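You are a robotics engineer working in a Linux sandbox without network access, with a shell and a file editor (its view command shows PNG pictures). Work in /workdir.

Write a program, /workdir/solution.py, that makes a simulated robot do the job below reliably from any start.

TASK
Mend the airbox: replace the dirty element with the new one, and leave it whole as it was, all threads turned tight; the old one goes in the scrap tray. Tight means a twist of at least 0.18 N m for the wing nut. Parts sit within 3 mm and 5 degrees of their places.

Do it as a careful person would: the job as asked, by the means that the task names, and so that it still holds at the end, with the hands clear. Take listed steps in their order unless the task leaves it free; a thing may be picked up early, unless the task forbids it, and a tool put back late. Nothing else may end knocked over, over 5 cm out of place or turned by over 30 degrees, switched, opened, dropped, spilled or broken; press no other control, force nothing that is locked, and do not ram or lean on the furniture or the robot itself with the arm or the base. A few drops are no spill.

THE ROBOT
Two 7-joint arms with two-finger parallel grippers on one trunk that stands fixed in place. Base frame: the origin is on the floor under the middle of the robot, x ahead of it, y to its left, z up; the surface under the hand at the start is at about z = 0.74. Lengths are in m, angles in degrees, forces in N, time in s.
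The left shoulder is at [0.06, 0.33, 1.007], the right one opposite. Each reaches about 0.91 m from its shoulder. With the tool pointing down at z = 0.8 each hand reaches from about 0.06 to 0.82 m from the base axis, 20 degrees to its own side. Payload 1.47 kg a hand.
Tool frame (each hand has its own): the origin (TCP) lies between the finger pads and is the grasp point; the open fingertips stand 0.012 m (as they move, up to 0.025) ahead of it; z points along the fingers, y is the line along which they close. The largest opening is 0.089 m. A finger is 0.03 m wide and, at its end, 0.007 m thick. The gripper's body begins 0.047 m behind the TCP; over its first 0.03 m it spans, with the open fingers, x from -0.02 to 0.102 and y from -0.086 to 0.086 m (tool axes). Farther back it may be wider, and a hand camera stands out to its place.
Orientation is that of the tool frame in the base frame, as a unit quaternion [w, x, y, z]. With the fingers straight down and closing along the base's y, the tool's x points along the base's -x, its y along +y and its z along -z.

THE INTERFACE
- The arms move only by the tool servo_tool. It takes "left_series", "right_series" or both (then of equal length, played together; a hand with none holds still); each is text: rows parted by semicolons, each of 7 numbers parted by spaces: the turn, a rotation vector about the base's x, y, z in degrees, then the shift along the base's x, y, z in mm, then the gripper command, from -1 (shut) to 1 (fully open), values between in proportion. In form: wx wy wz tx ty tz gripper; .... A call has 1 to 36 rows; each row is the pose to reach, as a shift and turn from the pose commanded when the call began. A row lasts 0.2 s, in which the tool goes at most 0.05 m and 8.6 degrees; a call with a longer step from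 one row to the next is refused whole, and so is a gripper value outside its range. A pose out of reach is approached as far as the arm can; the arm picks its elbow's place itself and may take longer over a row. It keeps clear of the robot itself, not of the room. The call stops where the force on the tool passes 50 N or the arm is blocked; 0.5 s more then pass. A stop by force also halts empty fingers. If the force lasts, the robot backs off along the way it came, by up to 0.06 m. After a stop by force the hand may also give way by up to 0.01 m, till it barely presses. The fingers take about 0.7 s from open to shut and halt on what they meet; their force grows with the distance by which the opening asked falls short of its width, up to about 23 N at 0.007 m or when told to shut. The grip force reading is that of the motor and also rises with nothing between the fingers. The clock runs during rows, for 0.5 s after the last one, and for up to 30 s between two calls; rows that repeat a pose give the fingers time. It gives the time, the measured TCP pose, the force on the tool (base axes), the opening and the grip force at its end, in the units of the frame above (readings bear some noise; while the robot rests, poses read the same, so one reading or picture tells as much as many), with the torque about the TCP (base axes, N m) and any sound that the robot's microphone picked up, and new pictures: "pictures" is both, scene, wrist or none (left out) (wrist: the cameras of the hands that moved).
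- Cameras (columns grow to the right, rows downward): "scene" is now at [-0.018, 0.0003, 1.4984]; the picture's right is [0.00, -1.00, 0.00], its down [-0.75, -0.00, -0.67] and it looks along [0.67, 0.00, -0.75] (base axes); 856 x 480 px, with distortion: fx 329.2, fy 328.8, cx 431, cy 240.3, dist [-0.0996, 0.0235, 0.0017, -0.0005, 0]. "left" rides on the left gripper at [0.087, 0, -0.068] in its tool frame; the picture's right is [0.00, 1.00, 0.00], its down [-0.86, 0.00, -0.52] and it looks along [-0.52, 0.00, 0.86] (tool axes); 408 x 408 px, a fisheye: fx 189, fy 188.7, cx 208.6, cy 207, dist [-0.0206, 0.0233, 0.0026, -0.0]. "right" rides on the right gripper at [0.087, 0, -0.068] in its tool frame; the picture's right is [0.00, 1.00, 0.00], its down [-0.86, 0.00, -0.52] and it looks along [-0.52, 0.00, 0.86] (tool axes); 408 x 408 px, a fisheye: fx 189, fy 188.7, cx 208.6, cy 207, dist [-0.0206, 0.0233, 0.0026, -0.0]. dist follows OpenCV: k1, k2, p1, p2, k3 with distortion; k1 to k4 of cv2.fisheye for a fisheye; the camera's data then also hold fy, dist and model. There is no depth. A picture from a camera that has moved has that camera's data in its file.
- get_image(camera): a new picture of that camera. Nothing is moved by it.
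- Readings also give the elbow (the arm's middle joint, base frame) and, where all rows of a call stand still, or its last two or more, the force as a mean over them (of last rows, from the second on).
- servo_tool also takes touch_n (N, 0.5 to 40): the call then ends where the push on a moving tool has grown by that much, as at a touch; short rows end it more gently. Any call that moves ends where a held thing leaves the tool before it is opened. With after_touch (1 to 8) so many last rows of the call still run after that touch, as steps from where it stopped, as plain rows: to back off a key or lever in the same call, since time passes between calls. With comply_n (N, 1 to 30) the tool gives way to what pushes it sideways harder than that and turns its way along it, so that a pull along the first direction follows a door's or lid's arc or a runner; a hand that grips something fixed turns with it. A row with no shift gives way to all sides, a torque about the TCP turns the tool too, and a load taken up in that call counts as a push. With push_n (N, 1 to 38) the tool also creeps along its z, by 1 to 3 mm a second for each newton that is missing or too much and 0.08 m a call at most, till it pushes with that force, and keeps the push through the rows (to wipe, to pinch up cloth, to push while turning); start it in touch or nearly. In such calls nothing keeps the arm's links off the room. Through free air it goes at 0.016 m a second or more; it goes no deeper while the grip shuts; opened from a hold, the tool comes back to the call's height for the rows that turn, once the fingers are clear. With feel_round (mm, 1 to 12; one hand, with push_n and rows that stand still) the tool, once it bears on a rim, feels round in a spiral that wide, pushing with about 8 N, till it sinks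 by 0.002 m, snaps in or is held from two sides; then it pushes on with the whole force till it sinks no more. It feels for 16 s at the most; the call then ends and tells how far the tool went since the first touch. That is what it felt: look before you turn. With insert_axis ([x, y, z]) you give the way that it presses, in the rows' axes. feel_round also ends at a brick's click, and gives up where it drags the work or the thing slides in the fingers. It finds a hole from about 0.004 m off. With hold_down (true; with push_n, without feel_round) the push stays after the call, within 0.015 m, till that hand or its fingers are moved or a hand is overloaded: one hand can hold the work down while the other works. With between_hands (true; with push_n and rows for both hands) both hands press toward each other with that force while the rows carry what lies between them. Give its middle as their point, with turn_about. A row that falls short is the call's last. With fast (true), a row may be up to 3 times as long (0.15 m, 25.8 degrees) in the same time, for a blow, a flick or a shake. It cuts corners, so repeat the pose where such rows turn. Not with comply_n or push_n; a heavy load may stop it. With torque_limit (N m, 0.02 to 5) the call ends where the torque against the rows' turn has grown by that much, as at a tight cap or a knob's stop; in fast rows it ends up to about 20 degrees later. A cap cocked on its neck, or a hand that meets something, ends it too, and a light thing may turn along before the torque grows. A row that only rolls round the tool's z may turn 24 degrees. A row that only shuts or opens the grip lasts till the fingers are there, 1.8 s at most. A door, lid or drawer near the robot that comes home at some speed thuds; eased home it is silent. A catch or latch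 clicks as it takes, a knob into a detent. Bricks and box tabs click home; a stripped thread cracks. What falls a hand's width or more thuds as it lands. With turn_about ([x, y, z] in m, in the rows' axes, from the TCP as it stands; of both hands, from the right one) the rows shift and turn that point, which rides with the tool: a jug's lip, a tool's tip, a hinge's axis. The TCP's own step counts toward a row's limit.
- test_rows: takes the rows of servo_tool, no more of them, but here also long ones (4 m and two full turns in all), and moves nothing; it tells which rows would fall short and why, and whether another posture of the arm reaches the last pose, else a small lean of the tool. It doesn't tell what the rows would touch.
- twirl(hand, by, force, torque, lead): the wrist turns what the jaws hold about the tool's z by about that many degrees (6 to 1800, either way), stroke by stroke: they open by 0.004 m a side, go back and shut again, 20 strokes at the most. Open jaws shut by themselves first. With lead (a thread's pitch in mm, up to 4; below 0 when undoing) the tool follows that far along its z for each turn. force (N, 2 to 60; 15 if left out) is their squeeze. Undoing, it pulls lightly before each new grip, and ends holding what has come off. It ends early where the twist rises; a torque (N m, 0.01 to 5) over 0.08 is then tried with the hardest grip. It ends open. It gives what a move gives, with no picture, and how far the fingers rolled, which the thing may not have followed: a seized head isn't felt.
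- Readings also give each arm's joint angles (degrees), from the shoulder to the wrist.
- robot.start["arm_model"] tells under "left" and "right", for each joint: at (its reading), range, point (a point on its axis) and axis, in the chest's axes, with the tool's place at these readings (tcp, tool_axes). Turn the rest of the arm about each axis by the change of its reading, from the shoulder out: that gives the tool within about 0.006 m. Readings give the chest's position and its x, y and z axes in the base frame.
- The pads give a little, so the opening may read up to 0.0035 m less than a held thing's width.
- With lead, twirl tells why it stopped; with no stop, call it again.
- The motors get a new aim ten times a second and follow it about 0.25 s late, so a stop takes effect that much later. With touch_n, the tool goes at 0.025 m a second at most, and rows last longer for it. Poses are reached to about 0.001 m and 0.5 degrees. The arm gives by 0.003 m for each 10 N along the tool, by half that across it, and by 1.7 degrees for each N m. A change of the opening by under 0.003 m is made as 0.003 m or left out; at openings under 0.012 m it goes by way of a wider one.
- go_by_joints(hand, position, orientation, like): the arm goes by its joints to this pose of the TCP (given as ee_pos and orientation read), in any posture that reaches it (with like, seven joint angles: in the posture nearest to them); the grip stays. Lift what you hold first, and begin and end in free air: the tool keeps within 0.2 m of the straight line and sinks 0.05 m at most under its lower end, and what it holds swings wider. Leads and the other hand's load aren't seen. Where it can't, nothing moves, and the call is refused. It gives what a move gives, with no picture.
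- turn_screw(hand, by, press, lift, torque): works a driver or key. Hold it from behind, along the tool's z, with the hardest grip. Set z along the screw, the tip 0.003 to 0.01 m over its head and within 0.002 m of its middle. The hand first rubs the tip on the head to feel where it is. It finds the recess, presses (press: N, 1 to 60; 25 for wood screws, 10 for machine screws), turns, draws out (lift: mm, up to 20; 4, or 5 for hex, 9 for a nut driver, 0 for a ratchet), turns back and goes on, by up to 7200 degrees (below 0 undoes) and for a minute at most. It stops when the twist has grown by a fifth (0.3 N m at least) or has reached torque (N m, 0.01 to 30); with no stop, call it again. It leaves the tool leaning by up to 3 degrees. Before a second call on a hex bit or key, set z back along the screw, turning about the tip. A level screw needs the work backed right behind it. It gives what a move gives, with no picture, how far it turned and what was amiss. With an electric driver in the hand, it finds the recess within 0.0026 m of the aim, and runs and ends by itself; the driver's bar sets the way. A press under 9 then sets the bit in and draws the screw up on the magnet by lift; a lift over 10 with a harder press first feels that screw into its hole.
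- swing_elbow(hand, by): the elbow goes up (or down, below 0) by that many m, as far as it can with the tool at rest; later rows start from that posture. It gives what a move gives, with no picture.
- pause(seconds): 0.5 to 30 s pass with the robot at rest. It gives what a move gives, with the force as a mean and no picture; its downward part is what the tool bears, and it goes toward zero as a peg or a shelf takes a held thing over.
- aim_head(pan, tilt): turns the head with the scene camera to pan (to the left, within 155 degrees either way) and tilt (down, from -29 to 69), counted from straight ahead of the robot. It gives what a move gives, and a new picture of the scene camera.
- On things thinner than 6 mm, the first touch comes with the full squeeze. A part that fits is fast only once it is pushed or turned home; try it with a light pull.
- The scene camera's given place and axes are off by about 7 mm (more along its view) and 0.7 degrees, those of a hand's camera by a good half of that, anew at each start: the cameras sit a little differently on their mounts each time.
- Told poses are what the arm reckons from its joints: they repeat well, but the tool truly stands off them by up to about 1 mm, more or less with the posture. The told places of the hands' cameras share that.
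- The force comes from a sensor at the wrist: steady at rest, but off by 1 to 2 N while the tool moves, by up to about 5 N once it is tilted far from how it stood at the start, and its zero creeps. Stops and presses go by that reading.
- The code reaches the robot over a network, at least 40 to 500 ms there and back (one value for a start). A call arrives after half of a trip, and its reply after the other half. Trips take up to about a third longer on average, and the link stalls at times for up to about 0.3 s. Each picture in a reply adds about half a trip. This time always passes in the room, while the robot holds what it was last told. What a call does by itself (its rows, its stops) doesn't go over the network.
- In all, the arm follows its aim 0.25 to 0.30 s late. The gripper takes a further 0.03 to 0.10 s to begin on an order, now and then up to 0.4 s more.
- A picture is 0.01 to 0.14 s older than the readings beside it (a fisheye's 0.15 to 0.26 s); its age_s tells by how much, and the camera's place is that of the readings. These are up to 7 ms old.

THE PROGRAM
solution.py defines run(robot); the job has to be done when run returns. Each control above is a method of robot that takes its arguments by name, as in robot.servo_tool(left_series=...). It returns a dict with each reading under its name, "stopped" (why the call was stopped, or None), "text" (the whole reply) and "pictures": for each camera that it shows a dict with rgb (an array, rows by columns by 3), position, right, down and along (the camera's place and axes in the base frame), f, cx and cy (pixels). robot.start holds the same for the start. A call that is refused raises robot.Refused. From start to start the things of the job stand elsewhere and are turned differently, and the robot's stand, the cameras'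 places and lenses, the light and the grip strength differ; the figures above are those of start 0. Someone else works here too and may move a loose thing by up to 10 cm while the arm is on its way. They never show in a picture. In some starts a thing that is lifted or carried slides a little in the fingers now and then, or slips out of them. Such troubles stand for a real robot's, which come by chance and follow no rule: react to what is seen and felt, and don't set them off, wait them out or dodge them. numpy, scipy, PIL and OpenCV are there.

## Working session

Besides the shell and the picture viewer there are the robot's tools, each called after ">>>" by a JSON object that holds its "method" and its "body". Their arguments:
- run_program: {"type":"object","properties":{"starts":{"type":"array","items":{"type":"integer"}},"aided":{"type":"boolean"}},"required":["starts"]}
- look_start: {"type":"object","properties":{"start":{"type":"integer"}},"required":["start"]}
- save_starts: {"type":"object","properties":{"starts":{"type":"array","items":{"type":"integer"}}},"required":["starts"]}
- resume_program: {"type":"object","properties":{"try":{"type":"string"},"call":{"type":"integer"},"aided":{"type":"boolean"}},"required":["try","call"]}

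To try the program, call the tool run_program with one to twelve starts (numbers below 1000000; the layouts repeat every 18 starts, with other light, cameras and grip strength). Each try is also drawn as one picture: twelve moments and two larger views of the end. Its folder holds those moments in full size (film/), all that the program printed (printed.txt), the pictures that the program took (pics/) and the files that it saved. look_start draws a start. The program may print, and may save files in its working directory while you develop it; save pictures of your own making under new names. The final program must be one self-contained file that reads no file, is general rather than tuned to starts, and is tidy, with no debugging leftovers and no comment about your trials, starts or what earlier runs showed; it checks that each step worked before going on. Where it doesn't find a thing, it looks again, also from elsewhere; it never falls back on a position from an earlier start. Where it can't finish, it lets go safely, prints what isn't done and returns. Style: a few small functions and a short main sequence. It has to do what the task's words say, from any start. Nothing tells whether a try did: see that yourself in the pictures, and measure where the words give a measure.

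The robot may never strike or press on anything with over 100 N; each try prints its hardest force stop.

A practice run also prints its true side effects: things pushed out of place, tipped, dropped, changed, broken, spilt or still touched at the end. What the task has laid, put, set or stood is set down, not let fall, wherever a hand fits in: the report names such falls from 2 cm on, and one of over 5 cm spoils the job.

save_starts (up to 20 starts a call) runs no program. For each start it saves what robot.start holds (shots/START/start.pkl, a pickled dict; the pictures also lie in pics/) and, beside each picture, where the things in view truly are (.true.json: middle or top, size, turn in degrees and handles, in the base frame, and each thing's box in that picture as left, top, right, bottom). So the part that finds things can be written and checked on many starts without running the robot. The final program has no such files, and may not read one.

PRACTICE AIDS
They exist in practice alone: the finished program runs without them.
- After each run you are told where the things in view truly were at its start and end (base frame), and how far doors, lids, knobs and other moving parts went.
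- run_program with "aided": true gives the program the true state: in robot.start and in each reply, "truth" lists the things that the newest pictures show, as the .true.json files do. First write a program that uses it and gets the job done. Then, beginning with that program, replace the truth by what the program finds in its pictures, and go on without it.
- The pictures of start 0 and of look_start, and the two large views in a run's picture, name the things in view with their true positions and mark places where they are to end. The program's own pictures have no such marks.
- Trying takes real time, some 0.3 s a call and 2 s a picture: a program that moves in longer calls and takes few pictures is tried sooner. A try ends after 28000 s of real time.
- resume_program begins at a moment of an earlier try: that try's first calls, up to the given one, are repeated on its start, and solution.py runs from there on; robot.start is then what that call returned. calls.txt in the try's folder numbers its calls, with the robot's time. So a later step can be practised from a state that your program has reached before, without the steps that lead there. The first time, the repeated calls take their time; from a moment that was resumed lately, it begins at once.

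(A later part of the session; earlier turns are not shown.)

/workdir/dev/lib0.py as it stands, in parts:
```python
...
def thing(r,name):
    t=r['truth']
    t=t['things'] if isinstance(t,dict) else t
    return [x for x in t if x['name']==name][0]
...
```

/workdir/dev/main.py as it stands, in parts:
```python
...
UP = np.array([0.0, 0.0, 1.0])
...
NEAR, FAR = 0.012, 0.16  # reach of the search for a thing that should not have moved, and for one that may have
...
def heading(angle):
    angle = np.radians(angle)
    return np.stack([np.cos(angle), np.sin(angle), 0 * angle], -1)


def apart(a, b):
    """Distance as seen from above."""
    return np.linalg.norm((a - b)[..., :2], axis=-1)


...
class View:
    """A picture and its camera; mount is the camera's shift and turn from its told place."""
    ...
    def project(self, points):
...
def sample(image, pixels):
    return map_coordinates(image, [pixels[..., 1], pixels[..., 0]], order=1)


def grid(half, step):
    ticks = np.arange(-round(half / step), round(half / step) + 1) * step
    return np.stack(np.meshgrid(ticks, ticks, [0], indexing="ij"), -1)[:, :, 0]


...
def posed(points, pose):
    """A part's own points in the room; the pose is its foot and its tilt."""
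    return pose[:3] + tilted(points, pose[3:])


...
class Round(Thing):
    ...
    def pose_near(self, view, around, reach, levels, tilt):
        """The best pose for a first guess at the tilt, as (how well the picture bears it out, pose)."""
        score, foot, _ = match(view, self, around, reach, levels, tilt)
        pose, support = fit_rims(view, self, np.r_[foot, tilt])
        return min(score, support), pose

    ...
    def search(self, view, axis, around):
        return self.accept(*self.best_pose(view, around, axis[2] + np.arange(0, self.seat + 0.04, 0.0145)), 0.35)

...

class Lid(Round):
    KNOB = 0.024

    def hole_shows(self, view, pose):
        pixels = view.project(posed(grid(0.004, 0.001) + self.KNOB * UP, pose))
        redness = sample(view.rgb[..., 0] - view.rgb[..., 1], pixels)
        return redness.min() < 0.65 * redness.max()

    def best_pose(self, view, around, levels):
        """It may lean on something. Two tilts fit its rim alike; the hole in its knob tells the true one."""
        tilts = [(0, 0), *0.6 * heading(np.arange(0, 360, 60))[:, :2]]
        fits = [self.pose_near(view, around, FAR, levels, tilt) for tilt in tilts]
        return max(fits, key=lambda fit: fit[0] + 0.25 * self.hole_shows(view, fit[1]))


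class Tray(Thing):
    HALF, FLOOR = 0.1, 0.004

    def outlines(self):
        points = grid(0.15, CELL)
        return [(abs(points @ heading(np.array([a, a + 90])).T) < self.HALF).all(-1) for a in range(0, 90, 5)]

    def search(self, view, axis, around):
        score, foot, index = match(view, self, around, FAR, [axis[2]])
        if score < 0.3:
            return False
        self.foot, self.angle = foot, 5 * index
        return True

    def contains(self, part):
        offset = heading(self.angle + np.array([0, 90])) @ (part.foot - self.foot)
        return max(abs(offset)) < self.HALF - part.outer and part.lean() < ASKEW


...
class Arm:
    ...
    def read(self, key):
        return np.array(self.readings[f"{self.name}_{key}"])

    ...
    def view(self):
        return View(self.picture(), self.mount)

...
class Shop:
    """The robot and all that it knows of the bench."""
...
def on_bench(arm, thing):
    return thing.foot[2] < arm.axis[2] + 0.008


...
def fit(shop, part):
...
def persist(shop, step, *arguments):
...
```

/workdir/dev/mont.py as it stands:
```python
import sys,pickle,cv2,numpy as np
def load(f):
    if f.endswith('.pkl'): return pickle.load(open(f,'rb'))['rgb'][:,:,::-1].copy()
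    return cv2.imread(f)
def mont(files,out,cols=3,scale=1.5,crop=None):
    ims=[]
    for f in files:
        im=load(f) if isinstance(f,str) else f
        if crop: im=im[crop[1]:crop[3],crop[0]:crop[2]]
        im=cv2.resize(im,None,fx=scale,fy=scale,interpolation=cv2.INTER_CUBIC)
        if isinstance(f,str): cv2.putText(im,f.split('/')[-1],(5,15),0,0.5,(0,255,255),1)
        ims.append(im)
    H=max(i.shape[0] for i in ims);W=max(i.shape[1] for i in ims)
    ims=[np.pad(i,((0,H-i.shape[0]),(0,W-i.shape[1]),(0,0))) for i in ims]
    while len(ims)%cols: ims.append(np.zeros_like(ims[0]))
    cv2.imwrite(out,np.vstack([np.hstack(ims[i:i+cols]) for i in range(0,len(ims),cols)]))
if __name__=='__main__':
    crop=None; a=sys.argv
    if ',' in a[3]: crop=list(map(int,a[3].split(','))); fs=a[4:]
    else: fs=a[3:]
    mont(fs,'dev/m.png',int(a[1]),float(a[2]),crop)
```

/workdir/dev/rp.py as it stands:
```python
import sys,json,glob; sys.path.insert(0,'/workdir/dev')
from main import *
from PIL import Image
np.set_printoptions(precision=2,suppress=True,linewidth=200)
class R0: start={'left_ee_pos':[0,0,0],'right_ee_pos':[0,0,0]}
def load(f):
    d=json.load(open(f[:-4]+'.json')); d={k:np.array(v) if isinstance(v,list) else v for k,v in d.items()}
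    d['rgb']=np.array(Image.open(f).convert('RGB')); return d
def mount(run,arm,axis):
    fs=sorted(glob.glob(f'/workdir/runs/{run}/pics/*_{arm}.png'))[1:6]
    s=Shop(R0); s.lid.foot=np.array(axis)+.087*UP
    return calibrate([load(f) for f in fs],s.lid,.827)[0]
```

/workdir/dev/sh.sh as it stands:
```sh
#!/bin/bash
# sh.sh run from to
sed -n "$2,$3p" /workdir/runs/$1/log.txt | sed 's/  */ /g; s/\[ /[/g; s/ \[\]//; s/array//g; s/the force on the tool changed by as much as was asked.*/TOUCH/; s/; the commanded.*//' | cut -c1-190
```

View /workdir/dev/m.png

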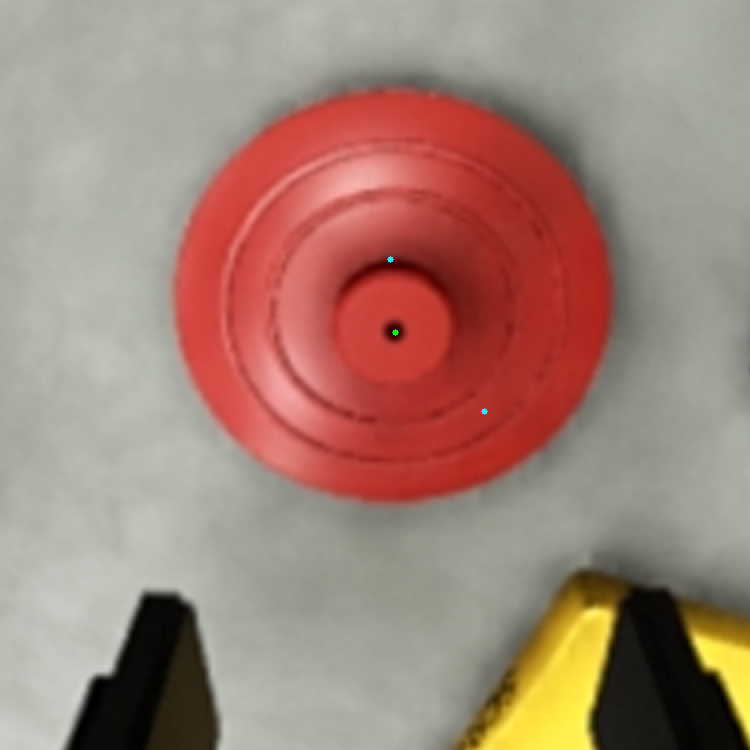

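```bash
cd /workdir; python3 - <<'E'
s=open('dev/main.py').read()
a=s.index('class Lid(Round)'); b=s.index('class Tray(Thing)')
s=s[:a]+'''class Lid(Round):
    KNOB = 0.024

    def hole_contrast(self, view, pose):
        """How much less red the middle of the knob is than the rest of its top."""
        redness = view.rgb[..., 0] - view.rgb[..., 1]
        middle, ring = (sample(redness, view.project(posed(points + self.KNOB * UP, pose)))
                        for points in (grid(0.002, 0.001), 0.007 * heading(np.arange(0, 360, 15))))
        return np.clip(1 - middle.min() / max(np.percentile(ring, 25), 20), 0, 0.5)

    def best_pose(self, view, around, levels):
        """It may lean on something. Two tilts fit its rim alike; the hole in its knob tells the true one."""
        def merit(fit):
            score, pose = fit
            over_bench = pose[2] - self.outer * np.sin(np.hypot(*pose[3:])) > levels[0] - 0.015
            return over_bench, score + 0.6 * self.hole_contrast(view, pose)

        tilts = [(0, 0), *0.6 * heading(np.arange(0, 360, 60))[:, :2]]
        return max((self.pose_near(view, around, FAR, levels, tilt) for tilt in tilts), key=merit)


'''+s[b:]
open('dev/main.py','w').write(s)
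E
cd dev; cat > t34.py <<'E'
# margin of the true pose over every other on stored hover pictures of a lid
from rp import *
import main_031 as old, re, os
D=[]; levels=.74 + np.arange(0, .127, 0.0145)
for run in sorted(glob.glob('/workdir/runs/031_start*')+glob.glob('/workdir/runs/030_start*')):
    run=os.path.basename(run); L=sorted(glob.glob(f'/workdir/runs/{run}/pics/*_left.png'))+sorted(glob.glob(f'/workdir/runs/{run}/pics/*_right.png'))
    for f in L:
        p=load(f)
        if abs(p['position'][2]-.998)>.008: continue
        v=View(p); a=old.Shop(R0).lid; b=Shop(R0).lid; axis=np.array([0,0,.74])
        hand=p['position']+.087*np.r_[p['along'][:2]/np.linalg.norm(p['along'][:2]),0]
        if not a.search(v,axis,hand) or apart(a.foot,hand)>.03: continue
        F=[b.pose_near(v,hand,FAR,levels,t) for t in [(0, 0), *0.6 * heading(np.arange(0, 360, 60))[:, :2]]]
        F=[(s+.6*b.hole_contrast(v,q),b.hole_contrast(v,q),q) for s,q in F]
        best=b.best_pose(v,hand,levels)[1]
        same=max((x for x in F if np.linalg.norm(x[2][3:]-best[3:])<.1),key=lambda x:x[0]); rest=[x for x in F if np.linalg.norm(x[2][3:]-best[3:])>=.1]
        o=max(rest,key=lambda x:x[0]) if rest else (0,0)
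        D.append((np.degrees(np.hypot(*best[3:])),best[2],same[1],o[1],same[0]-o[0]))
D=np.array(D)
for n,k in (('bench',(D[:,0]<5)&(D[:,1]<.77)),('airbox',(D[:,0]<5)&(D[:,1]>.77)),('leaning',D[:,0]>=5)):
    print(n,k.sum(),'lean',np.percentile(D[k,0],[0,100]),'true hole',np.percentile(D[k,2],[0,10,50]),'other hole',np.percentile(D[k,3],[50,90,100]),'margin',np.percentile(D[k,4],[0,10,50]))
E
python3 t34.py
```

```text
bench 29 lean [0.06 0.72] true hole [0.49 0.5  0.5 ] other hole [0.17 0.28 0.36] margin [0.11 0.15 0.23]
airbox 109 lean [0.03 1.28] true hole [0.5 0.5 0.5] other hole [0.   0.03 0.5 ] margin [0.23 0.3  0.34]Traceback (most recent call last):
  File "/workdir/dev/t34.py", line 21, in <module>
    print(n,k.sum(),'lean',np.percentile(D[k,0],[0,100]),'true hole',np.percentile(D[k,2],[0,10,50]),'other hole',np.percentile(D[k,3],[50,90,100]),'margin',np.percentile(D[k,4],[0,10,50]))
                           ~~~~~~~~~~~~~^^^^^^^^^^^^^^^^
    return _quantile_unchecked(
        a, q, axis, out, overwrite_input, method, keepdims, weights)
    return _ureduce(a,
                    func=_quantile_ureduce_func,
    ...<5 lines>...
                    overwrite_input=overwrite_input,
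                    method=method)
    r = func(a, **kwargs)
    result = _quantile(arr,
                       quantiles=q,
    ...<2 lines>...
                       out=out,
                       weights=wgt)
    slices_having_nans = np.isnan(arr[-1, ...])
                                  ~~~^^^^^^^^^
IndexError: index -1 is out of bounds for axis 0 with size 0
```

```bash
cd /workdir; cat dev/main.py dev/harness.py dev/e10.py > solution.py
```

```text
(no output)
```

>>> {"method": "run_program", "body": {"starts": [0,1,3,11,14,17], "aided": true}}

```text
start 0: the program ran to its end; ended at 533 s after 289 calls; force stops 0; side effects: none; picture: runs/032_start0/film.png
truly, at the start (base frame, m): new element middle [0.581, 0.298, 0.764], turned -45.0 degrees; airbox lid middle [0.675, 0.05, 0.839], turned -90.0 degrees; wing nut middle [0.675, 0.05, 0.861], turned -90.0 degrees; dirty element middle [0.675, 0.05, 0.808], turned -90.0 degrees; scrap tray top [0.695, -0.21, 0.744], turned -90.0 degrees; scrap tray middle [0.695, -0.21, 0.755], turned -90.0 degrees
truly, at the end (base frame, m): new element middle [0.581, 0.298, 0.764], turned -45.0 degrees; airbox lid middle [0.596, 0.086, 0.812], turned 92.0 degrees; wing nut middle [0.434, 0.174, 0.75], turned -30.0 degrees; dirty element middle [0.677, 0.051, 0.808], turned -91.0 degrees; scrap tray top [0.695, -0.21, 0.744], turned -90.0 degrees; leaflet middle [0.912, 0.148, 0.873], turned -89.0 degrees; scrap tray middle [0.695, -0.21, 0.755], turned -90.0 degrees
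0 dropped 105 at 206 -> [(array([-110.,  -49.,   57.]), 40), (array([ 1., -0., 67.]), 0)] recovered True
Trying again: the lid slipped out of the fingers
Trying again: the lid slipped out of the fingers
1 dropped 85 at 221 -> [(array([-113.,  -40.,   57.]), 40), (array([ 1., -0., 67.]), 0)] recovered True
2 dropped 30 at 197 -> [(array([-80.,  35.,  71.]), 61), (array([ 1., -0., 67.]), 0)] recovered True
Trying again: the left hand fell short
Trying again: the left hand fell short
Trying again: the left hand fell short
Trying again: the left hand fell short
Trying again: the left hand fell short
Trying again: the left hand fell short
Trying again: the left hand fell short
Trying again: the left hand fell short
Trying again: the left hand fell short
Trying again: the left hand fell short

start 1: the program ran to its end; ended at 843 s after 428 calls; force stops 0; side effects: none; picture: runs/032_start1/film.png
truly, at the start (base frame, m): new element middle [0.628, 0.079, 0.764], turned -70.0 degrees; airbox lid middle [0.625, -0.1, 0.839], turned -90.0 degrees; wing nut middle [0.625, -0.1, 0.861], turned -90.0 degrees; dirty element middle [0.625, -0.1, 0.808], turned -90.0 degrees; scrap tray top [0.645, -0.36, 0.744], turned -90.0 degrees
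truly, at the end (base frame, m): new element middle [0.631, 0.088, 0.764], turned -71.0 degrees; airbox lid middle [0.625, -0.101, 0.839], turned 76.0 degrees; wing nut middle [0.385, -0.222, 0.75], turned -150.0 degrees; dirty element middle [0.626, -0.101, 0.808], turned -90.0 degrees; scrap tray top [0.645, -0.36, 0.744], turned -90.0 degrees; leaflet middle [0.908, -0.137, 0.873], turned -87.0 degrees; scrap tray middle [0.645, -0.36, 0.755], turned -90.0 degrees
0 dropped 26 at 217 -> [(array([-101.,  -59.,   59.]), 41), (array([ 2.,  1., 68.]), 0)] recovered True
1 dropped 21 at 211 -> [(array([-95., -71.,  58.]), 40), (array([ 2.,  1., 68.]), 0)] recovered True
Trying again: the lid slipped out of the fingers
2 dropped 71 at 141 -> [(array([-118.,   24.,   58.]), 40), (array([ 2., -1., 68.]), 0)] recovered True
3 dropped 40 at 140 -> [(array([-123.,   91.,   12.]), 0), (array([ 2., -1., 68.]), 0)] recovered True
4 dropped 48 at 158 -> [(array([-98.,  83.,  57.]), 39), (array([ 2., -1., 68.]), 0)] recovered True
Trying again: the lid slipped out of the fingers
5 dropped 103 at 156 -> [(array([-110.,   43.,   58.]), 41), (array([ 2., -1., 68.]), 0)] recovered True

start 3: the program ran to its end; ended at 781 s after 465 calls; force stops 0; side effects: none; picture: runs/032_start3/film.png
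truly, at the start (base frame, m): new element middle [0.702, 0.337, 0.764], turned 47.0 degrees; airbox lid middle [0.575, 0.1, 0.839], turned -90.0 degrees; wing nut middle [0.575, 0.1, 0.861], turned -90.0 degrees; dirty element middle [0.575, 0.1, 0.808], turned -90.0 degrees; scrap tray top [0.595, -0.16, 0.744], turned -90.0 degrees; scrap tray middle [0.595, -0.16, 0.755], turned -90.0 degrees; leaflet middle [0.857, -0.012, 0.873], turned -101.0 degrees
truly, at the end (base frame, m): 
Trying again: the lid slipped out of the fingers
Trying again: the lid slipped out of the fingers
0 dropped 18 at 198 -> [(array([-115.,  -29.,   57.]), 40), (array([ 2., -0., 67.]), 0)] recovered True
Trying again: the lid slipped out of the fingers
1 dropped 74 at 172 -> [(array([-113.,  -32.,   57.]), 41), (array([ 2., -0., 67.]), 0)] recovered True
2 dropped 26 at 160 -> [(array([-117.,   14.,   57.]), 41), (array([ 1., -1., 67.]), 0)] recovered True
3 dropped 99 at 195 -> [(array([-147.,  -31.,   33.]), 17), (array([ 2., -0., 67.]), 0)] recovered True
Trying again: the fingers missed the lid
Trying again: the fingers missed the lid
Trying again: the fingers missed the lid
Trying again: the fingers missed the lid
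Trying again: the fingers missed the lid
Trying again: the fingers missed the lid
Trying again: the fingers missed the lid
Trying again: the fingers missed the lid
Trying again: the fingers missed the lid
Trying again: the fingers missed the lid
4 dropped 60 at 217 -> [] recovered False

start 11: the program ran to its end; ended at 618 s after 278 calls; force stops 0; side effects: none; picture: runs/032_start11/film.png
truly, at the start (base frame, m): new element middle [0.591, 0.254, 0.764], turned -47.0 degrees; airbox lid middle [0.575, -0.05, 0.839], turned -90.0 degrees; wing nut middle [0.575, -0.05, 0.861], turned -90.0 degrees; dirty element middle [0.575, -0.05, 0.808], turned -90.0 degrees; scrap tray top [0.595, -0.31, 0.744], turned -90.0 degrees
truly, at the end (base frame, m): 
0 dropped 90 at 220 -> [(array([-73., -95.,  58.]), 40), (array([ 1.,  2., 68.]), 0)] recovered True
Trying again: the fingers missed the lid
Trying again: the fingers missed the lid
Trying again: the fingers missed the lid
Trying again: the fingers missed the lid
Trying again: the fingers missed the lid
Trying again: the fingers missed the lid
Trying again: the fingers missed the lid
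Trying again: the fingers missed the lid
Trying again: the fingers missed the lid
Trying again: the fingers missed the lid
1 dropped 52 at 221 -> [] recovered False

start 14: the program ran to its end; ended at 807 s after 491 calls; force stops 0; side effects: none; picture: runs/032_start14/film.png
truly, at the start (base frame, m): new element middle [0.687, 0.383, 0.764], turned -96.0 degrees; airbox lid middle [0.675, 0.1, 0.839], turned -90.0 degrees; wing nut middle [0.675, 0.1, 0.861], turned -90.0 degrees; dirty element middle [0.675, 0.1, 0.808], turned -90.0 degrees; scrap tray top [0.695, -0.16, 0.744], turned -90.0 degrees
truly, at the end (base frame, m): new element middle [0.687, 0.383, 0.764], turned -96.0 degrees; airbox lid middle [0.461, 0.169, 0.752], turned -163.0 degrees; wing nut middle [0.423, 0.003, 0.75], turned -30.0 degrees; dirty element middle [0.677, 0.099, 0.808], turned -90.0 degrees; scrap tray top [0.695, -0.16, 0.744], turned -90.0 degrees; scrap tray middle [0.695, -0.16, 0.755], turned -90.0 degrees
0 dropped 70 at 222 -> [(array([-88., -91.,  57.]), 39), (array([ 2.,  2., 69.]), 0)] recovered True
1 dropped 92 at 194 -> [(array([-121.,   -4.,   58.]), 40), (array([ 3.,  1., 69.]), 0)] recovered True
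2 dropped 101 at 138 -> [(array([-65., 105.,  58.]), 40), (array([ 2., -1., 69.]), 0)] recovered True
3 dropped 21 at 145 -> [(array([-76.,  92.,  59.]), 40), (array([ 2., -0., 69.]), 0)] recovered True
4 dropped 110 at 175 -> [(array([-152.,  -17.,   13.]), 0), (array([ 3.,  1., 69.]), 0)] recovered True
Trying again: the lid slipped out of the fingers
Trying again: the fingers missed the lid
Trying again: the fingers missed the lid
Trying again: the fingers missed the lid
Trying again: the fingers missed the lid
Trying again: the fingers missed the lid
Trying again: the fingers missed the lid
Trying again: the fingers missed the lid
Trying again: the fingers missed the lid
Trying again: the fingers missed the lid
Trying again: the fingers missed the lid
5 dropped 61 at 158 -> [(array([-213.,   70.,   13.]), 180), (array([ 3., -0., 69.]), 0)] recovered False

start 17: the program ran to its end; ended at 712 s after 325 calls; force stops 0; side effects: none; picture: runs/032_start17/film.png
truly, at the start (base frame, m): new element middle [0.472, 0.186, 0.764], turned 167.0 degrees; airbox lid middle [0.575, 0.0, 0.839], turned -90.0 degrees; wing nut middle [0.575, 0.0, 0.861], turned -90.0 degrees; dirty element middle [0.575, 0.0, 0.808], turned -90.0 degrees; scrap tray top [0.595, -0.26, 0.744], turned -90.0 degrees; scrap tray middle [0.595, -0.26, 0.755], turned -90.0 degrees
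truly, at the end (base frame, m): 
Trying again: the lid has moved
0 dropped 79 at 210 -> [(array([-153.,   27.,   12.]), 0), (array([ 2.,  0., 68.]), 0)] recovered True
1 dropped 36 at 220 -> [(array([-89., -80.,  58.]), 40), (array([ 1.,  1., 68.]), 0)] recovered True
Trying again: the fingers missed the lid
Trying again: the fingers missed the lid
Trying again: the fingers missed the lid
Trying again: the fingers missed the lid
Trying again: the fingers missed the lid
Trying again: the fingers missed the lid
Trying again: the fingers missed the lid
Trying again: the fingers missed the lid
Trying again: the fingers missed the lid
Trying again: the fingers missed the lid
2 dropped 56 at 191 -> [] recovered False
```

```bash
cd /workdir; n=$(grep -n 'DROP 2' runs/032_start0/log.txt | cut -d: -f1); bash dev/sh.sh 032_start0 $n $((n+22)); echo; n=$(grep -n 'DROP 1' runs/032_start0/log.txt | cut -d: -f1); bash dev/sh.sh 032_start0 $n $((n+24)); echo; n=$(grep -n 'DROP 5' runs/032_start14/log.txt | cut -d: -f1); bash dev/sh.sh 032_start14 $n $((n+16)); A=$(ls runs/032_start0/pics/*left.png | tail -14); echo $A; python3 dev/mont.py 3 1.2 $(ls runs/032_start0/pics/*left.png | tail -3) $(ls runs/032_start3/pics/*left.png | tail -1) $(ls runs/032_start11/pics/*right.png | tail -1) $(ls runs/032_start17/pics/*t.png | tail -1)
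```

```text
DROP 2 [(([-80., 35., 71.]), 61), (([1., -0., 67.]), 0)]
STEP remove_lid [([675.6, 51.3, 741.5]), ([675.5, 50.9, 741.5])] [435. 175. 741.5]
497 l [627.7 36.9 931.8] d [0.1 -0.2 0.3] yaw 63 op 58.8 F [0.3 0. 0.4] Tz 0.01 J7 -87.5 ey 243 
 SEE lid True search q 0.39 0.47 0.39 0.17 0.33 0.42 0.34 0.43 0.45 0.40 0.51 0.52 0.40 0.06 [843.2 39. 821. ] lean 17.9 ang 0 ('err', ([247.2, -47. , 21. ]), 92.0, 61)
499 l [694.1 85.3 931.2] d [-0.2 0.4 -0.3] yaw 69 op 58.8 F [0. -0.2 0.2] Tz 0.01 J7 -87.6 ey 246 
 SEE lid True search q 0.74 1.00 0.62 0.64 0.52 0.57 0.49 0.22 0.58 0.62 0.57 1.00 0.61 1.00 [953.3 20. 699. ] lean 60.9 ang 0 ('err', ([357.3, -66. , -101. ]), 92.0, 61)
501 l [700.4 101. 931.1] d [0.2 0.3 -0.4] yaw 71 op 58.8 F [0.1 -0.2 0.7] Tz 0.0 J7 -87.9 ey 251 
 SEE lid True search q 0.76 1.00 0.59 0.62 0.50 0.36 0.52 0.47 0.63 1.00 0.81 1.00 0.84 1.00 [949.4 12. 698.1] lean 60.4 ang 0 ('err', ([353.4, -74. , -101.9]), 92.0, 61)
STEP fit [([675.6, 51.3, 741.5]), ([675.5, 50.9, 741.5])] [435. 175. 741.5]
503 l [698.2 94.3 931.5] d [0.4 0.1 0. ] yaw 71 op 58.8 F [0.3 -0.1 0.5] Tz 0.01 J7 -87.3 ey 249 
 SEE lid True search q 0.76 1.00 0.61 0.62 0.51 0.35 0.50 0.59 0.61 0.62 0.82 1.00 0.81 1.00 [953.7 15.3 702.1] lean 27.6 ang 0 ('err', ([357.7, -70.7, -97.9]), 92.0, 61)
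505 l [719.3 87.3 931.6] d [-218.2 73. 0.1] yaw 81 op 58.8 F [-0.1 0. 0.2] Tz 0.0 J7 -77.7 ey 232 
MISHAP the left hand fell short
506 l [698.9 100. 930.8] d [-0.9 0.2 -0.7] yaw 70 op 58.8 F [0.2 0. 0.8] Tz 0.0 J7 -88.9 ey 248 
 SEE lid True search q 0.76 1.00 0.59 0.62 0.50 0.46 0.51 0.37 0.62 0.62 0.83 1.00 0.84 1.00 [950.1 12.9 700.2] lean 60.5 ang 0 ('err', ([354.1, -73.1, -99.8]), 92.0, 61)
508 l [719.8 91.9 930.3] d [-199.8 78.5 -1.2] yaw 81 op 58.8 F [0.6 -0.1 -0.1] Tz 0.0 J7 -79.2 ey 234 
MISHAP the left hand fell short
509 l [697.7 95.1 932. ] d [-0.4 0.1 0.5] yaw 70 op 58.8 F [-0.2 0. 0.8] Tz 0.01 J7 -88.6 ey 246 
 SEE lid True search q 0.76 1.00 0.60 0.64 0.50 0.34 0.51 0.60 0.61 0.62 0.82 1.00 0.82 1.00 [954.6 14. 703.6] lean 28.0 ang 0 ('err', ([358.6, -72. , -96.4]), 92.0, 61)
511 l [718.8 87.5 932.2] d [-219.3 74.2 0.7] yaw 80 op 58.8 F [0.1 -0.1 0.3] Tz -0.01 J7 -79.5 ey 231 
MISHAP the left hand fell short
512 l [698.9 100.1 931.4] d [-0.8 0.8 -0.1] yaw 71 op 58.8 F [0.3 -0.4 0.6] Tz 0.01 J7 -88.6 ey 247 
 SEE lid True search q 0.76 1.00 0.60 0.62 0.50 0.36 0.51 0.37 0.62 0.62 0.83 1.00 0.84 1.00 [954. 12.9 702.2] lean 27.8 ang 0 ('err', ([358. , -73.1, -97.8]), 92.0, 61)

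DROP 1 [(([-113., -40., 57.]), 40), (([1., -0., 67.]), 0)]
STEP remove_lid [([675.6, 51.3, 741.5]), ([675.5, 50.9, 741.5])] [435. 175. 741.5]
382 l [596.5 -17.1 932. ] d [0.4 0.2 0.5] yaw 57 op 58.8 F [0.6 -0.1 -0.1] Tz 0.01 J7 -89.3 ey 217 
 SEE lid True search q 0.79 0.95 0.87 0.96 0.79 0.96 0.59 0.43 0.54 0.48 0.71 0.95 0.93 0.95 [570.8 14.9 789.9] lean 40.2 ang 0 ('err', ([7.8, 3.9, 3.9]), 164.0, 40)
384 l [549.5 7.9 931.9] d [0.1 0.2 0.4] yaw 58 op 58.8 F [0.4 -0.5 0. ] Tz 0.01 J7 -88.3 ey 238 
 SEE lid True search q 0.80 0.98 0.89 0.97 0.73 0.98 0.60 0.50 0.58 0.53 0.80 0.98 0.92 0.98 [571.3 14.6 790.1] lean 39.9 ang 0 ('err', ([8.3, 3.6, 4.1]), 164.0, 40)
389 l [550.9 7.7 931.7] d [0.9 0.5 0.2] yaw 199 op 58.8 F [0.2 -0.6 0.1] Tz 0.02 J7 46.3 ey 211 
394 l [523.3 -2.3 852. ] d [0.5 -0. 0.6] yaw 199 op 58.8 F [0.3 0. 0.1] Tz 0.02 J7 101.6 ey 170 ['touch_n'] 
 SEE lid True check q 0.88 0.90 [571.3 15.5 790.2] lean 40.1 ang 0 ('err', ([8.3, 4.5, 4.2]), 164.0, 40)
397 l [550.4 8.3 816.9] d [0.3 0.2 -0. ] yaw 199 op 58.8 F [0. -0.2 0.2] Tz 0.03 J7 100.5 ey 148 ['touch_n'] 
 SEE lid True check q 0.79 0.85 [570.7 15.1 790.5] lean 40.1 ang 0 ('err', ([7.7, 4.1, 4.5]), 164.0, 40)
399 l [550.3 8.2 817. ] d [0.2 0.1 0.1] yaw 199 op 39.2 F [0.1 0.2 0.5] Tz 0.03 J7 100.5 ey 148 
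 SEE lid True check q 0.75 0.87 [570.6 15.9 790.4] lean 40.2 ang 0 ('err', ([8.6, 4.9, 4.4]), 164.0, 40)
401 l [550.4 8. 931.6] d [0.3 -0.1 0.1] yaw 199 op 38.8 F [0.3 -0.1 -2.1] Tz 0.01 J7 48.0 ey 220 HELD lid err [-2.7 -2.5 -2.3] tilt 1 
MISHAP the lid slipped out of the fingers
404 l [510.9 -24.9 932.2] d [0. 0. 0.] yaw 104 op 0.0 F [0.1 -0.1 0.1] Tz 0.0 J7 -37.4 ey 236 HELD lid err [3.3 5.4 -157.9] tilt 0 13 (left hand): the held thing left the tool
405 l [510.9 -24.8 932. ] d [0. 0.1 -0.2] yaw 104 op 20.6 F [0.2 -0.2 0. ] Tz 0.0 J7 -37.4 ey 236 
408 l [512.1 -24.4 931.6] d [0.5 -0.2 0.1] yaw 52 op 59.8 F [0.1 -0.4 -0.1] Tz 0.02 J7 -87.3 ey 244 
 SEE lid True search q 0.89 1.00 0.80 1.00 0.76 1.00 0.66 1.00 0.69 1.00 0.72 1.00 0.84 1.00 [515.9 -16.8 741.1] lean 0.2 ang 0 ('err', ([0.9, 2.2, 1.1]), 82.0, 0)
409 l [515.8 -16.7 931.4] d [-0.1 0. -0.1] yaw 52 op 59.8 F [0.2 -0.2 0.2] Tz 0.0 J7 -87.7 ey 247 
415 l [516.1 -16.6 820.5] d [0.1 -0. -0.6] yaw 53 op 59.8 F [0.2 -0.1 0.1] Tz 0.01 J7 -85.8 ey 230 ['touch_n'] 
 SEE lid True check q 0.93 0.90 [516.1 -17. 741.8] lean 0.1 ang 0 ('err', ([1.1, 2. , 1.8]), 82.0, 0)
418 l [516.1 -17.1 776.7] d [0. -0.1 -0.1] yaw 52 op 59.8 F [0.2 0. 0.1] Tz 0.01 J7 -85.6 ey 221 ['touch_n'] 
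 SEE lid True check q 0.83 0.86 [516. -16.8 741.9] lean 0.2 ang 0 ('err', ([1. , 2.2, 1.9]), 82.0, 0)
420 l [516. -17.1 776.7] d [-0.1 -0.1 -0.1] yaw 52 op 39.2 F [0.5 -0.2 0. ] Tz 0.01 J7 -85.6 ey 221 

DROP 5 [(([-213., 70., 13.]), 180), (([3., -0., 69.]), 0)]
STEP remove_lid [([674.5, 99.3, 739.5]), ([675.7, 100.3, 739.5])] [423.1 1.8 739.5]
660 l [599.9 129. 930.1] d [0.2 -0.3 0.6] yaw 69 op 59.2 F [-0.2 -0.4 -0.1] Tz -0.02 J7 -92.9 ey 263 
 SEE lid True search q 0.94 1.00 0.82 1.00 0.51 1.00 0.71 1.00 0.57 0.74 0.57 0.78 0.66 1.00 [460.3 168.5 758.7] lean 0.8 ang 0 ('err', ([-0.7, -0.5, 18.7]), -163.0, 180)
663 l [460.5 169.5 930.1] d [0.3 0.5 0.6] yaw 68 op 59.2 F [0. -0.3 -0.3] Tz -0.02 J7 -89.0 ey 323 
 SEE lid True search q 0.95 1.00 0.90 1.00 0.79 1.00 0.68 1.00 0.67 1.00 0.73 1.00 0.88 1.00 [460.5 167.6 759.3] lean 0.6 ang 0 ('err', ([-0.5, -1.4, 19.3]), -163.0, 180)
664 l [461.1 168.4 929.8] d [0.5 0.5 0.3] yaw 68 op 59.2 F [-0.3 -0.5 -0.2] Tz -0.03 J7 -89.8 ey 323 
669 l [461.4 169. 839.9] d [0.6 0.6 0.6] yaw 68 op 59.2 F [-0.2 -0.5 -0.1] Tz -0.02 J7 -90.9 ey 300 ['touch_n'] 
 SEE lid True check q 0.95 0.92 [460.3 168.3 758.1] lean 0.2 ang 0 ('err', ([-0.7, -0.7, 18.1]), -163.0, 180)
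672 l [460.6 169. 794.1] d [0.2 0.5 1. ] yaw 68 op 59.2 F [-0.3 -0.4 -0.2] Tz -0.02 J7 -91.9 ey 285 ['touch_n'] 
 SEE lid True check q 0.85 0.85 [460.5 168.7 758.2] lean 0.2 ang 0 ('err', ([-0.5, -0.3, 18.2]), -163.0, 180)
673 l [460.7 168.9 794.3] d [0.3 0.4 1.2] yaw 68 op 0.0 F [-0.2 -0.4 -0.2] Tz -0.02 J7 -91.9 ey 285 
MISHAP the fingers missed the lid
674 l [460.7 168.9 794.3] d [0.3 0.4 1.2] yaw 68 op 20.7 F [-0.2 -0.4 -0.1] Tz -0.02 J7 -91.9 ey 285 
676 l [460.5 168.8 930.5] d [0.1 0.3 1. ] yaw 68 op 20.7 F [-0.4 -0.5 -0.3] Tz -0.02 J7 -89.7 ey 322 
678 l [460.5 168.8 930.4] d [-0. -0. 0.9] yaw 68 op 60.0 F [-0.4 -0.6 -0.3] Tz -0.02 J7 -89.2 ey 322 
 SEE lid True search q 0.94 1.00 0.89 0.99 0.80 1.00 0.69 1.00 0.68 1.00 0.73 1.00 0.87 0.99 [460.4 167.4 758.7] lean 0.5 ang 0 ('err', ([-0.6, -1.6, 18.7]), -163.0, 180)
runs/032_start0/pics/289_left.png runs/032_start0/pics/295_left.png runs/032_start0/pics/297_left.png runs/032_start0/pics/299_left.png runs/032_start0/pics/301_left.png runs/032_start0/pics/304_left.png runs/032_start0/pics/307_left.png runs/032_start0/pics/310_left.png runs/032_start0/pics/313_left.png runs/032_start0/pics/316_left.png runs/032_start0/pics/320_left.png runs/032_start0/pics/323_left.png runs/032_start0/pics/326_left.png runs/032_start0/pics/329_left.png
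```

View /workdir/dev/m.png

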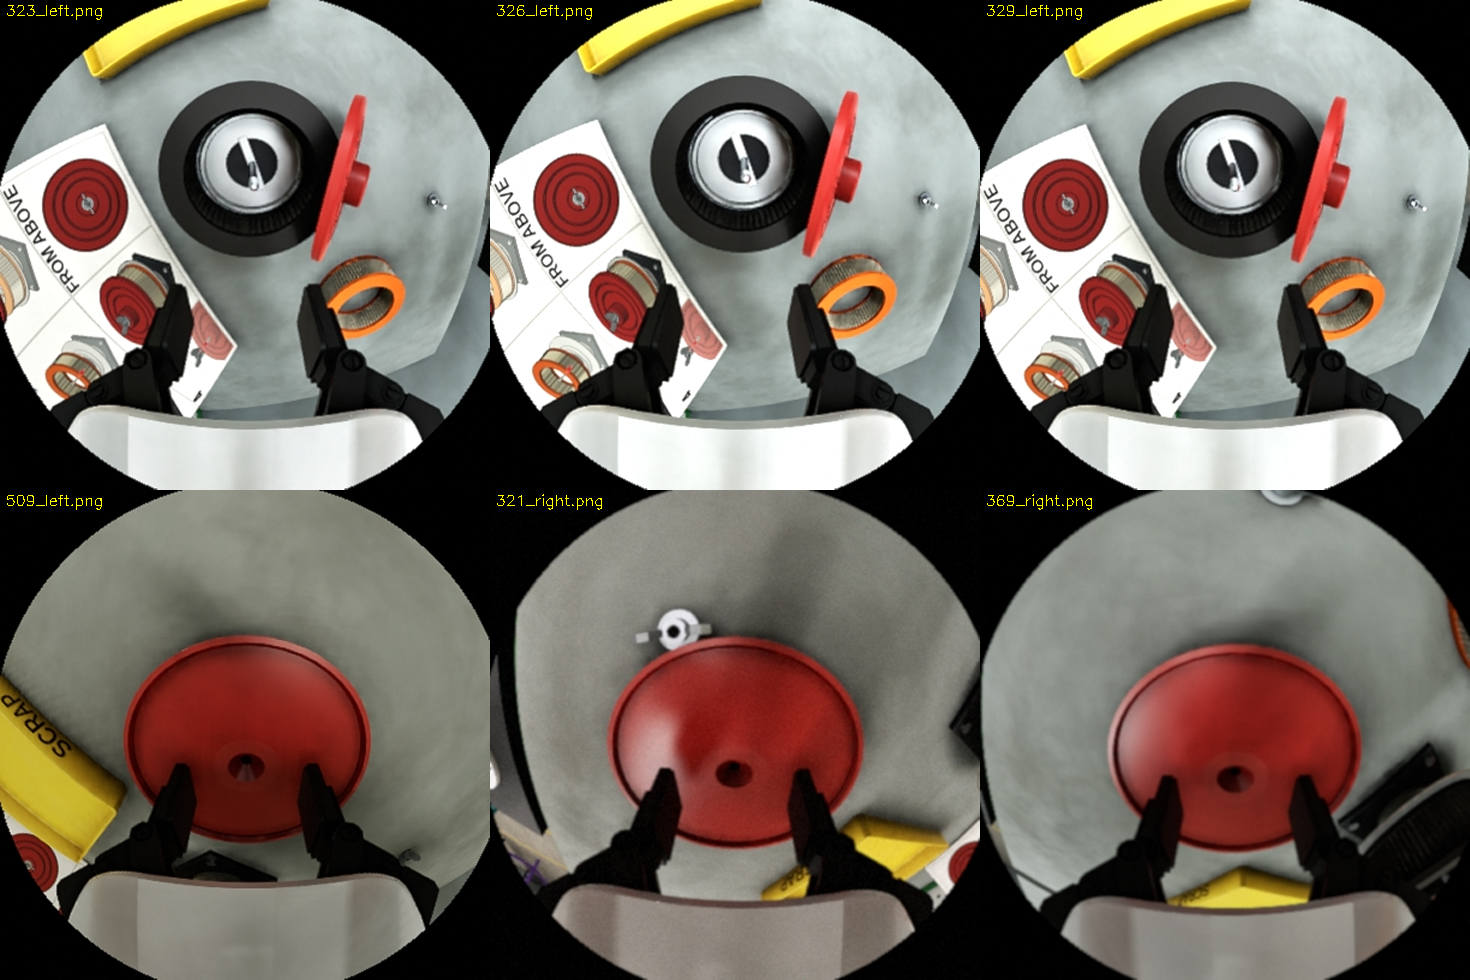

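```bash
cd /workdir; python3 - <<'E'
s=open('dev/main.py').read()
def rep(a,b):
    global s
    assert s.count(a)==1,a
    s=s.replace(a,b)
a=s.index('        def merit(fit):'); b=s.index('class Tray(Thing)')
s=s[:a]+'''        tilts = [(0, 0), *0.7 * heading(np.arange(0, 360, 45))[:, :2]]
        fits = [(score, pose) for score, pose in (self.pose_near(view, around, FAR, levels, tilt) for tilt in tilts)
                if score > 0.5 and pose[2] - self.outer * np.sin(np.hypot(*pose[3:])) > levels[0] - 0.015]
        return max(fits, key=lambda fit: fit[0] + 0.6 * self.hole_contrast(view, fit[1]), default=(0, None))


'''+s[b:]
rep('return thing.foot[2] < arm.axis[2] + 0.008','return abs(thing.foot[2] - arm.axis[2]) < 0.008')
open('dev/main.py','w').write(s)
E
awk 'length>120' dev/main.py; grep -n pause runs/032_start0/calls.txt; grep 'STEP remove_nut' runs/032_start0/log.txt | sed 's/np.float64//g'; grep -h 'SEE wing nut True' runs/0{28,29,30}_*/log.txt | sed 's/.*\[ *[-0-9.]* *[-0-9.]* *\([0-9.]*\) *\].*/\1/' | sort -n | sed -n '1p;$p'
cat > dev/e11.py <<'E'

def run(robot):
    import re
    shop=Shop(robot,.7415)
    line=[l for l in open('/workdir/runs/032_start0/log.txt') if 'STEP remove_nut' in l][0] if 0 else LINE
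    v=[float(x) for x in re.findall(r'-?\d+\.\d*(?:e-?\d+)?',line)]
    for i,a in enumerate(shop.arms):
        a.axis=np.array(v[3*i:3*i+3])/1000; a.mount=np.array(v[6+6*i:12+6*i]); a.opening=float(a.read('opening'))
    shop.airbox=shop.arms[0].axis.copy()
    shop.nut.foot=np.array([.435,.175,.7415]); shop.nut.on_thread=False
    shop.new.foot=np.array([.581,.298,.7415]); shop.tray.foot=np.array([.695,-.21,.7415]); shop.old.foot=shop.airbox+.044*UP
    shop.lid.foot=shop.arms[0].position-.035*UP
    print(persist(shop,remove_lid),persist(shop,fit,shop.lid))
E
L=$(grep 'STEP remove_nut' runs/032_start0/log.txt | sed 's/np.float64//g'); sed -i "s#^    line=.*#    line='''$L'''#" dev/e11.py; cat dev/main.py dev/harness.py dev/e11.py > solution.py
```

```text
126:126 301.3 s pause
176:176 380.8 s pause
252:252 495.6 s pause
STEP remove_nut [array([676.1,  52.1, 741.5]), array([675.5,  50.9, 741.5])] [[(0.0024), (-0.00207), (0.00391), (0.00502), (-0.00514), (-0.00128)], [(0.00137), (0.00148), (-0.00494), (0.00445), (-0.00667), (-0.00111)]] [676.1  52.1 852.5]
738.9
742.
```

>>> {"method": "resume_program", "body": {"try": "032_start0", "call": 252, "aided": true}}

```text
start 0: the program ran to its end; ended at 559 s after 38 calls; force stops 0; side effects: none; picture: runs/033_start0/film.png
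truly, at the start (base frame, m): new element middle [0.581, 0.298, 0.764], turned -45.0 degrees; airbox lid middle [0.675, 0.05, 0.839], turned -90.0 degrees; wing nut middle [0.675, 0.05, 0.861], turned -90.0 degrees; dirty element middle [0.675, 0.05, 0.808], turned -90.0 degrees; scrap tray top [0.695, -0.21, 0.744], turned -90.0 degrees; scrap tray middle [0.695, -0.21, 0.755], turned -90.0 degrees
truly, at the end (base frame, m): new element middle [0.581, 0.298, 0.764], turned -45.0 degrees; airbox lid middle [0.675, 0.05, 0.839], turned 29.0 degrees; wing nut middle [0.434, 0.174, 0.75], turned -30.0 degrees; dirty element middle [0.676, 0.05, 0.808], turned -91.0 degrees; scrap tray top [0.695, -0.21, 0.744], turned -90.0 degrees; leaflet middle [0.912, 0.148, 0.873], turned -89.0 degrees; scrap tray middle [0.695, -0.21, 0.755], turned -90.0 degrees
True True
```

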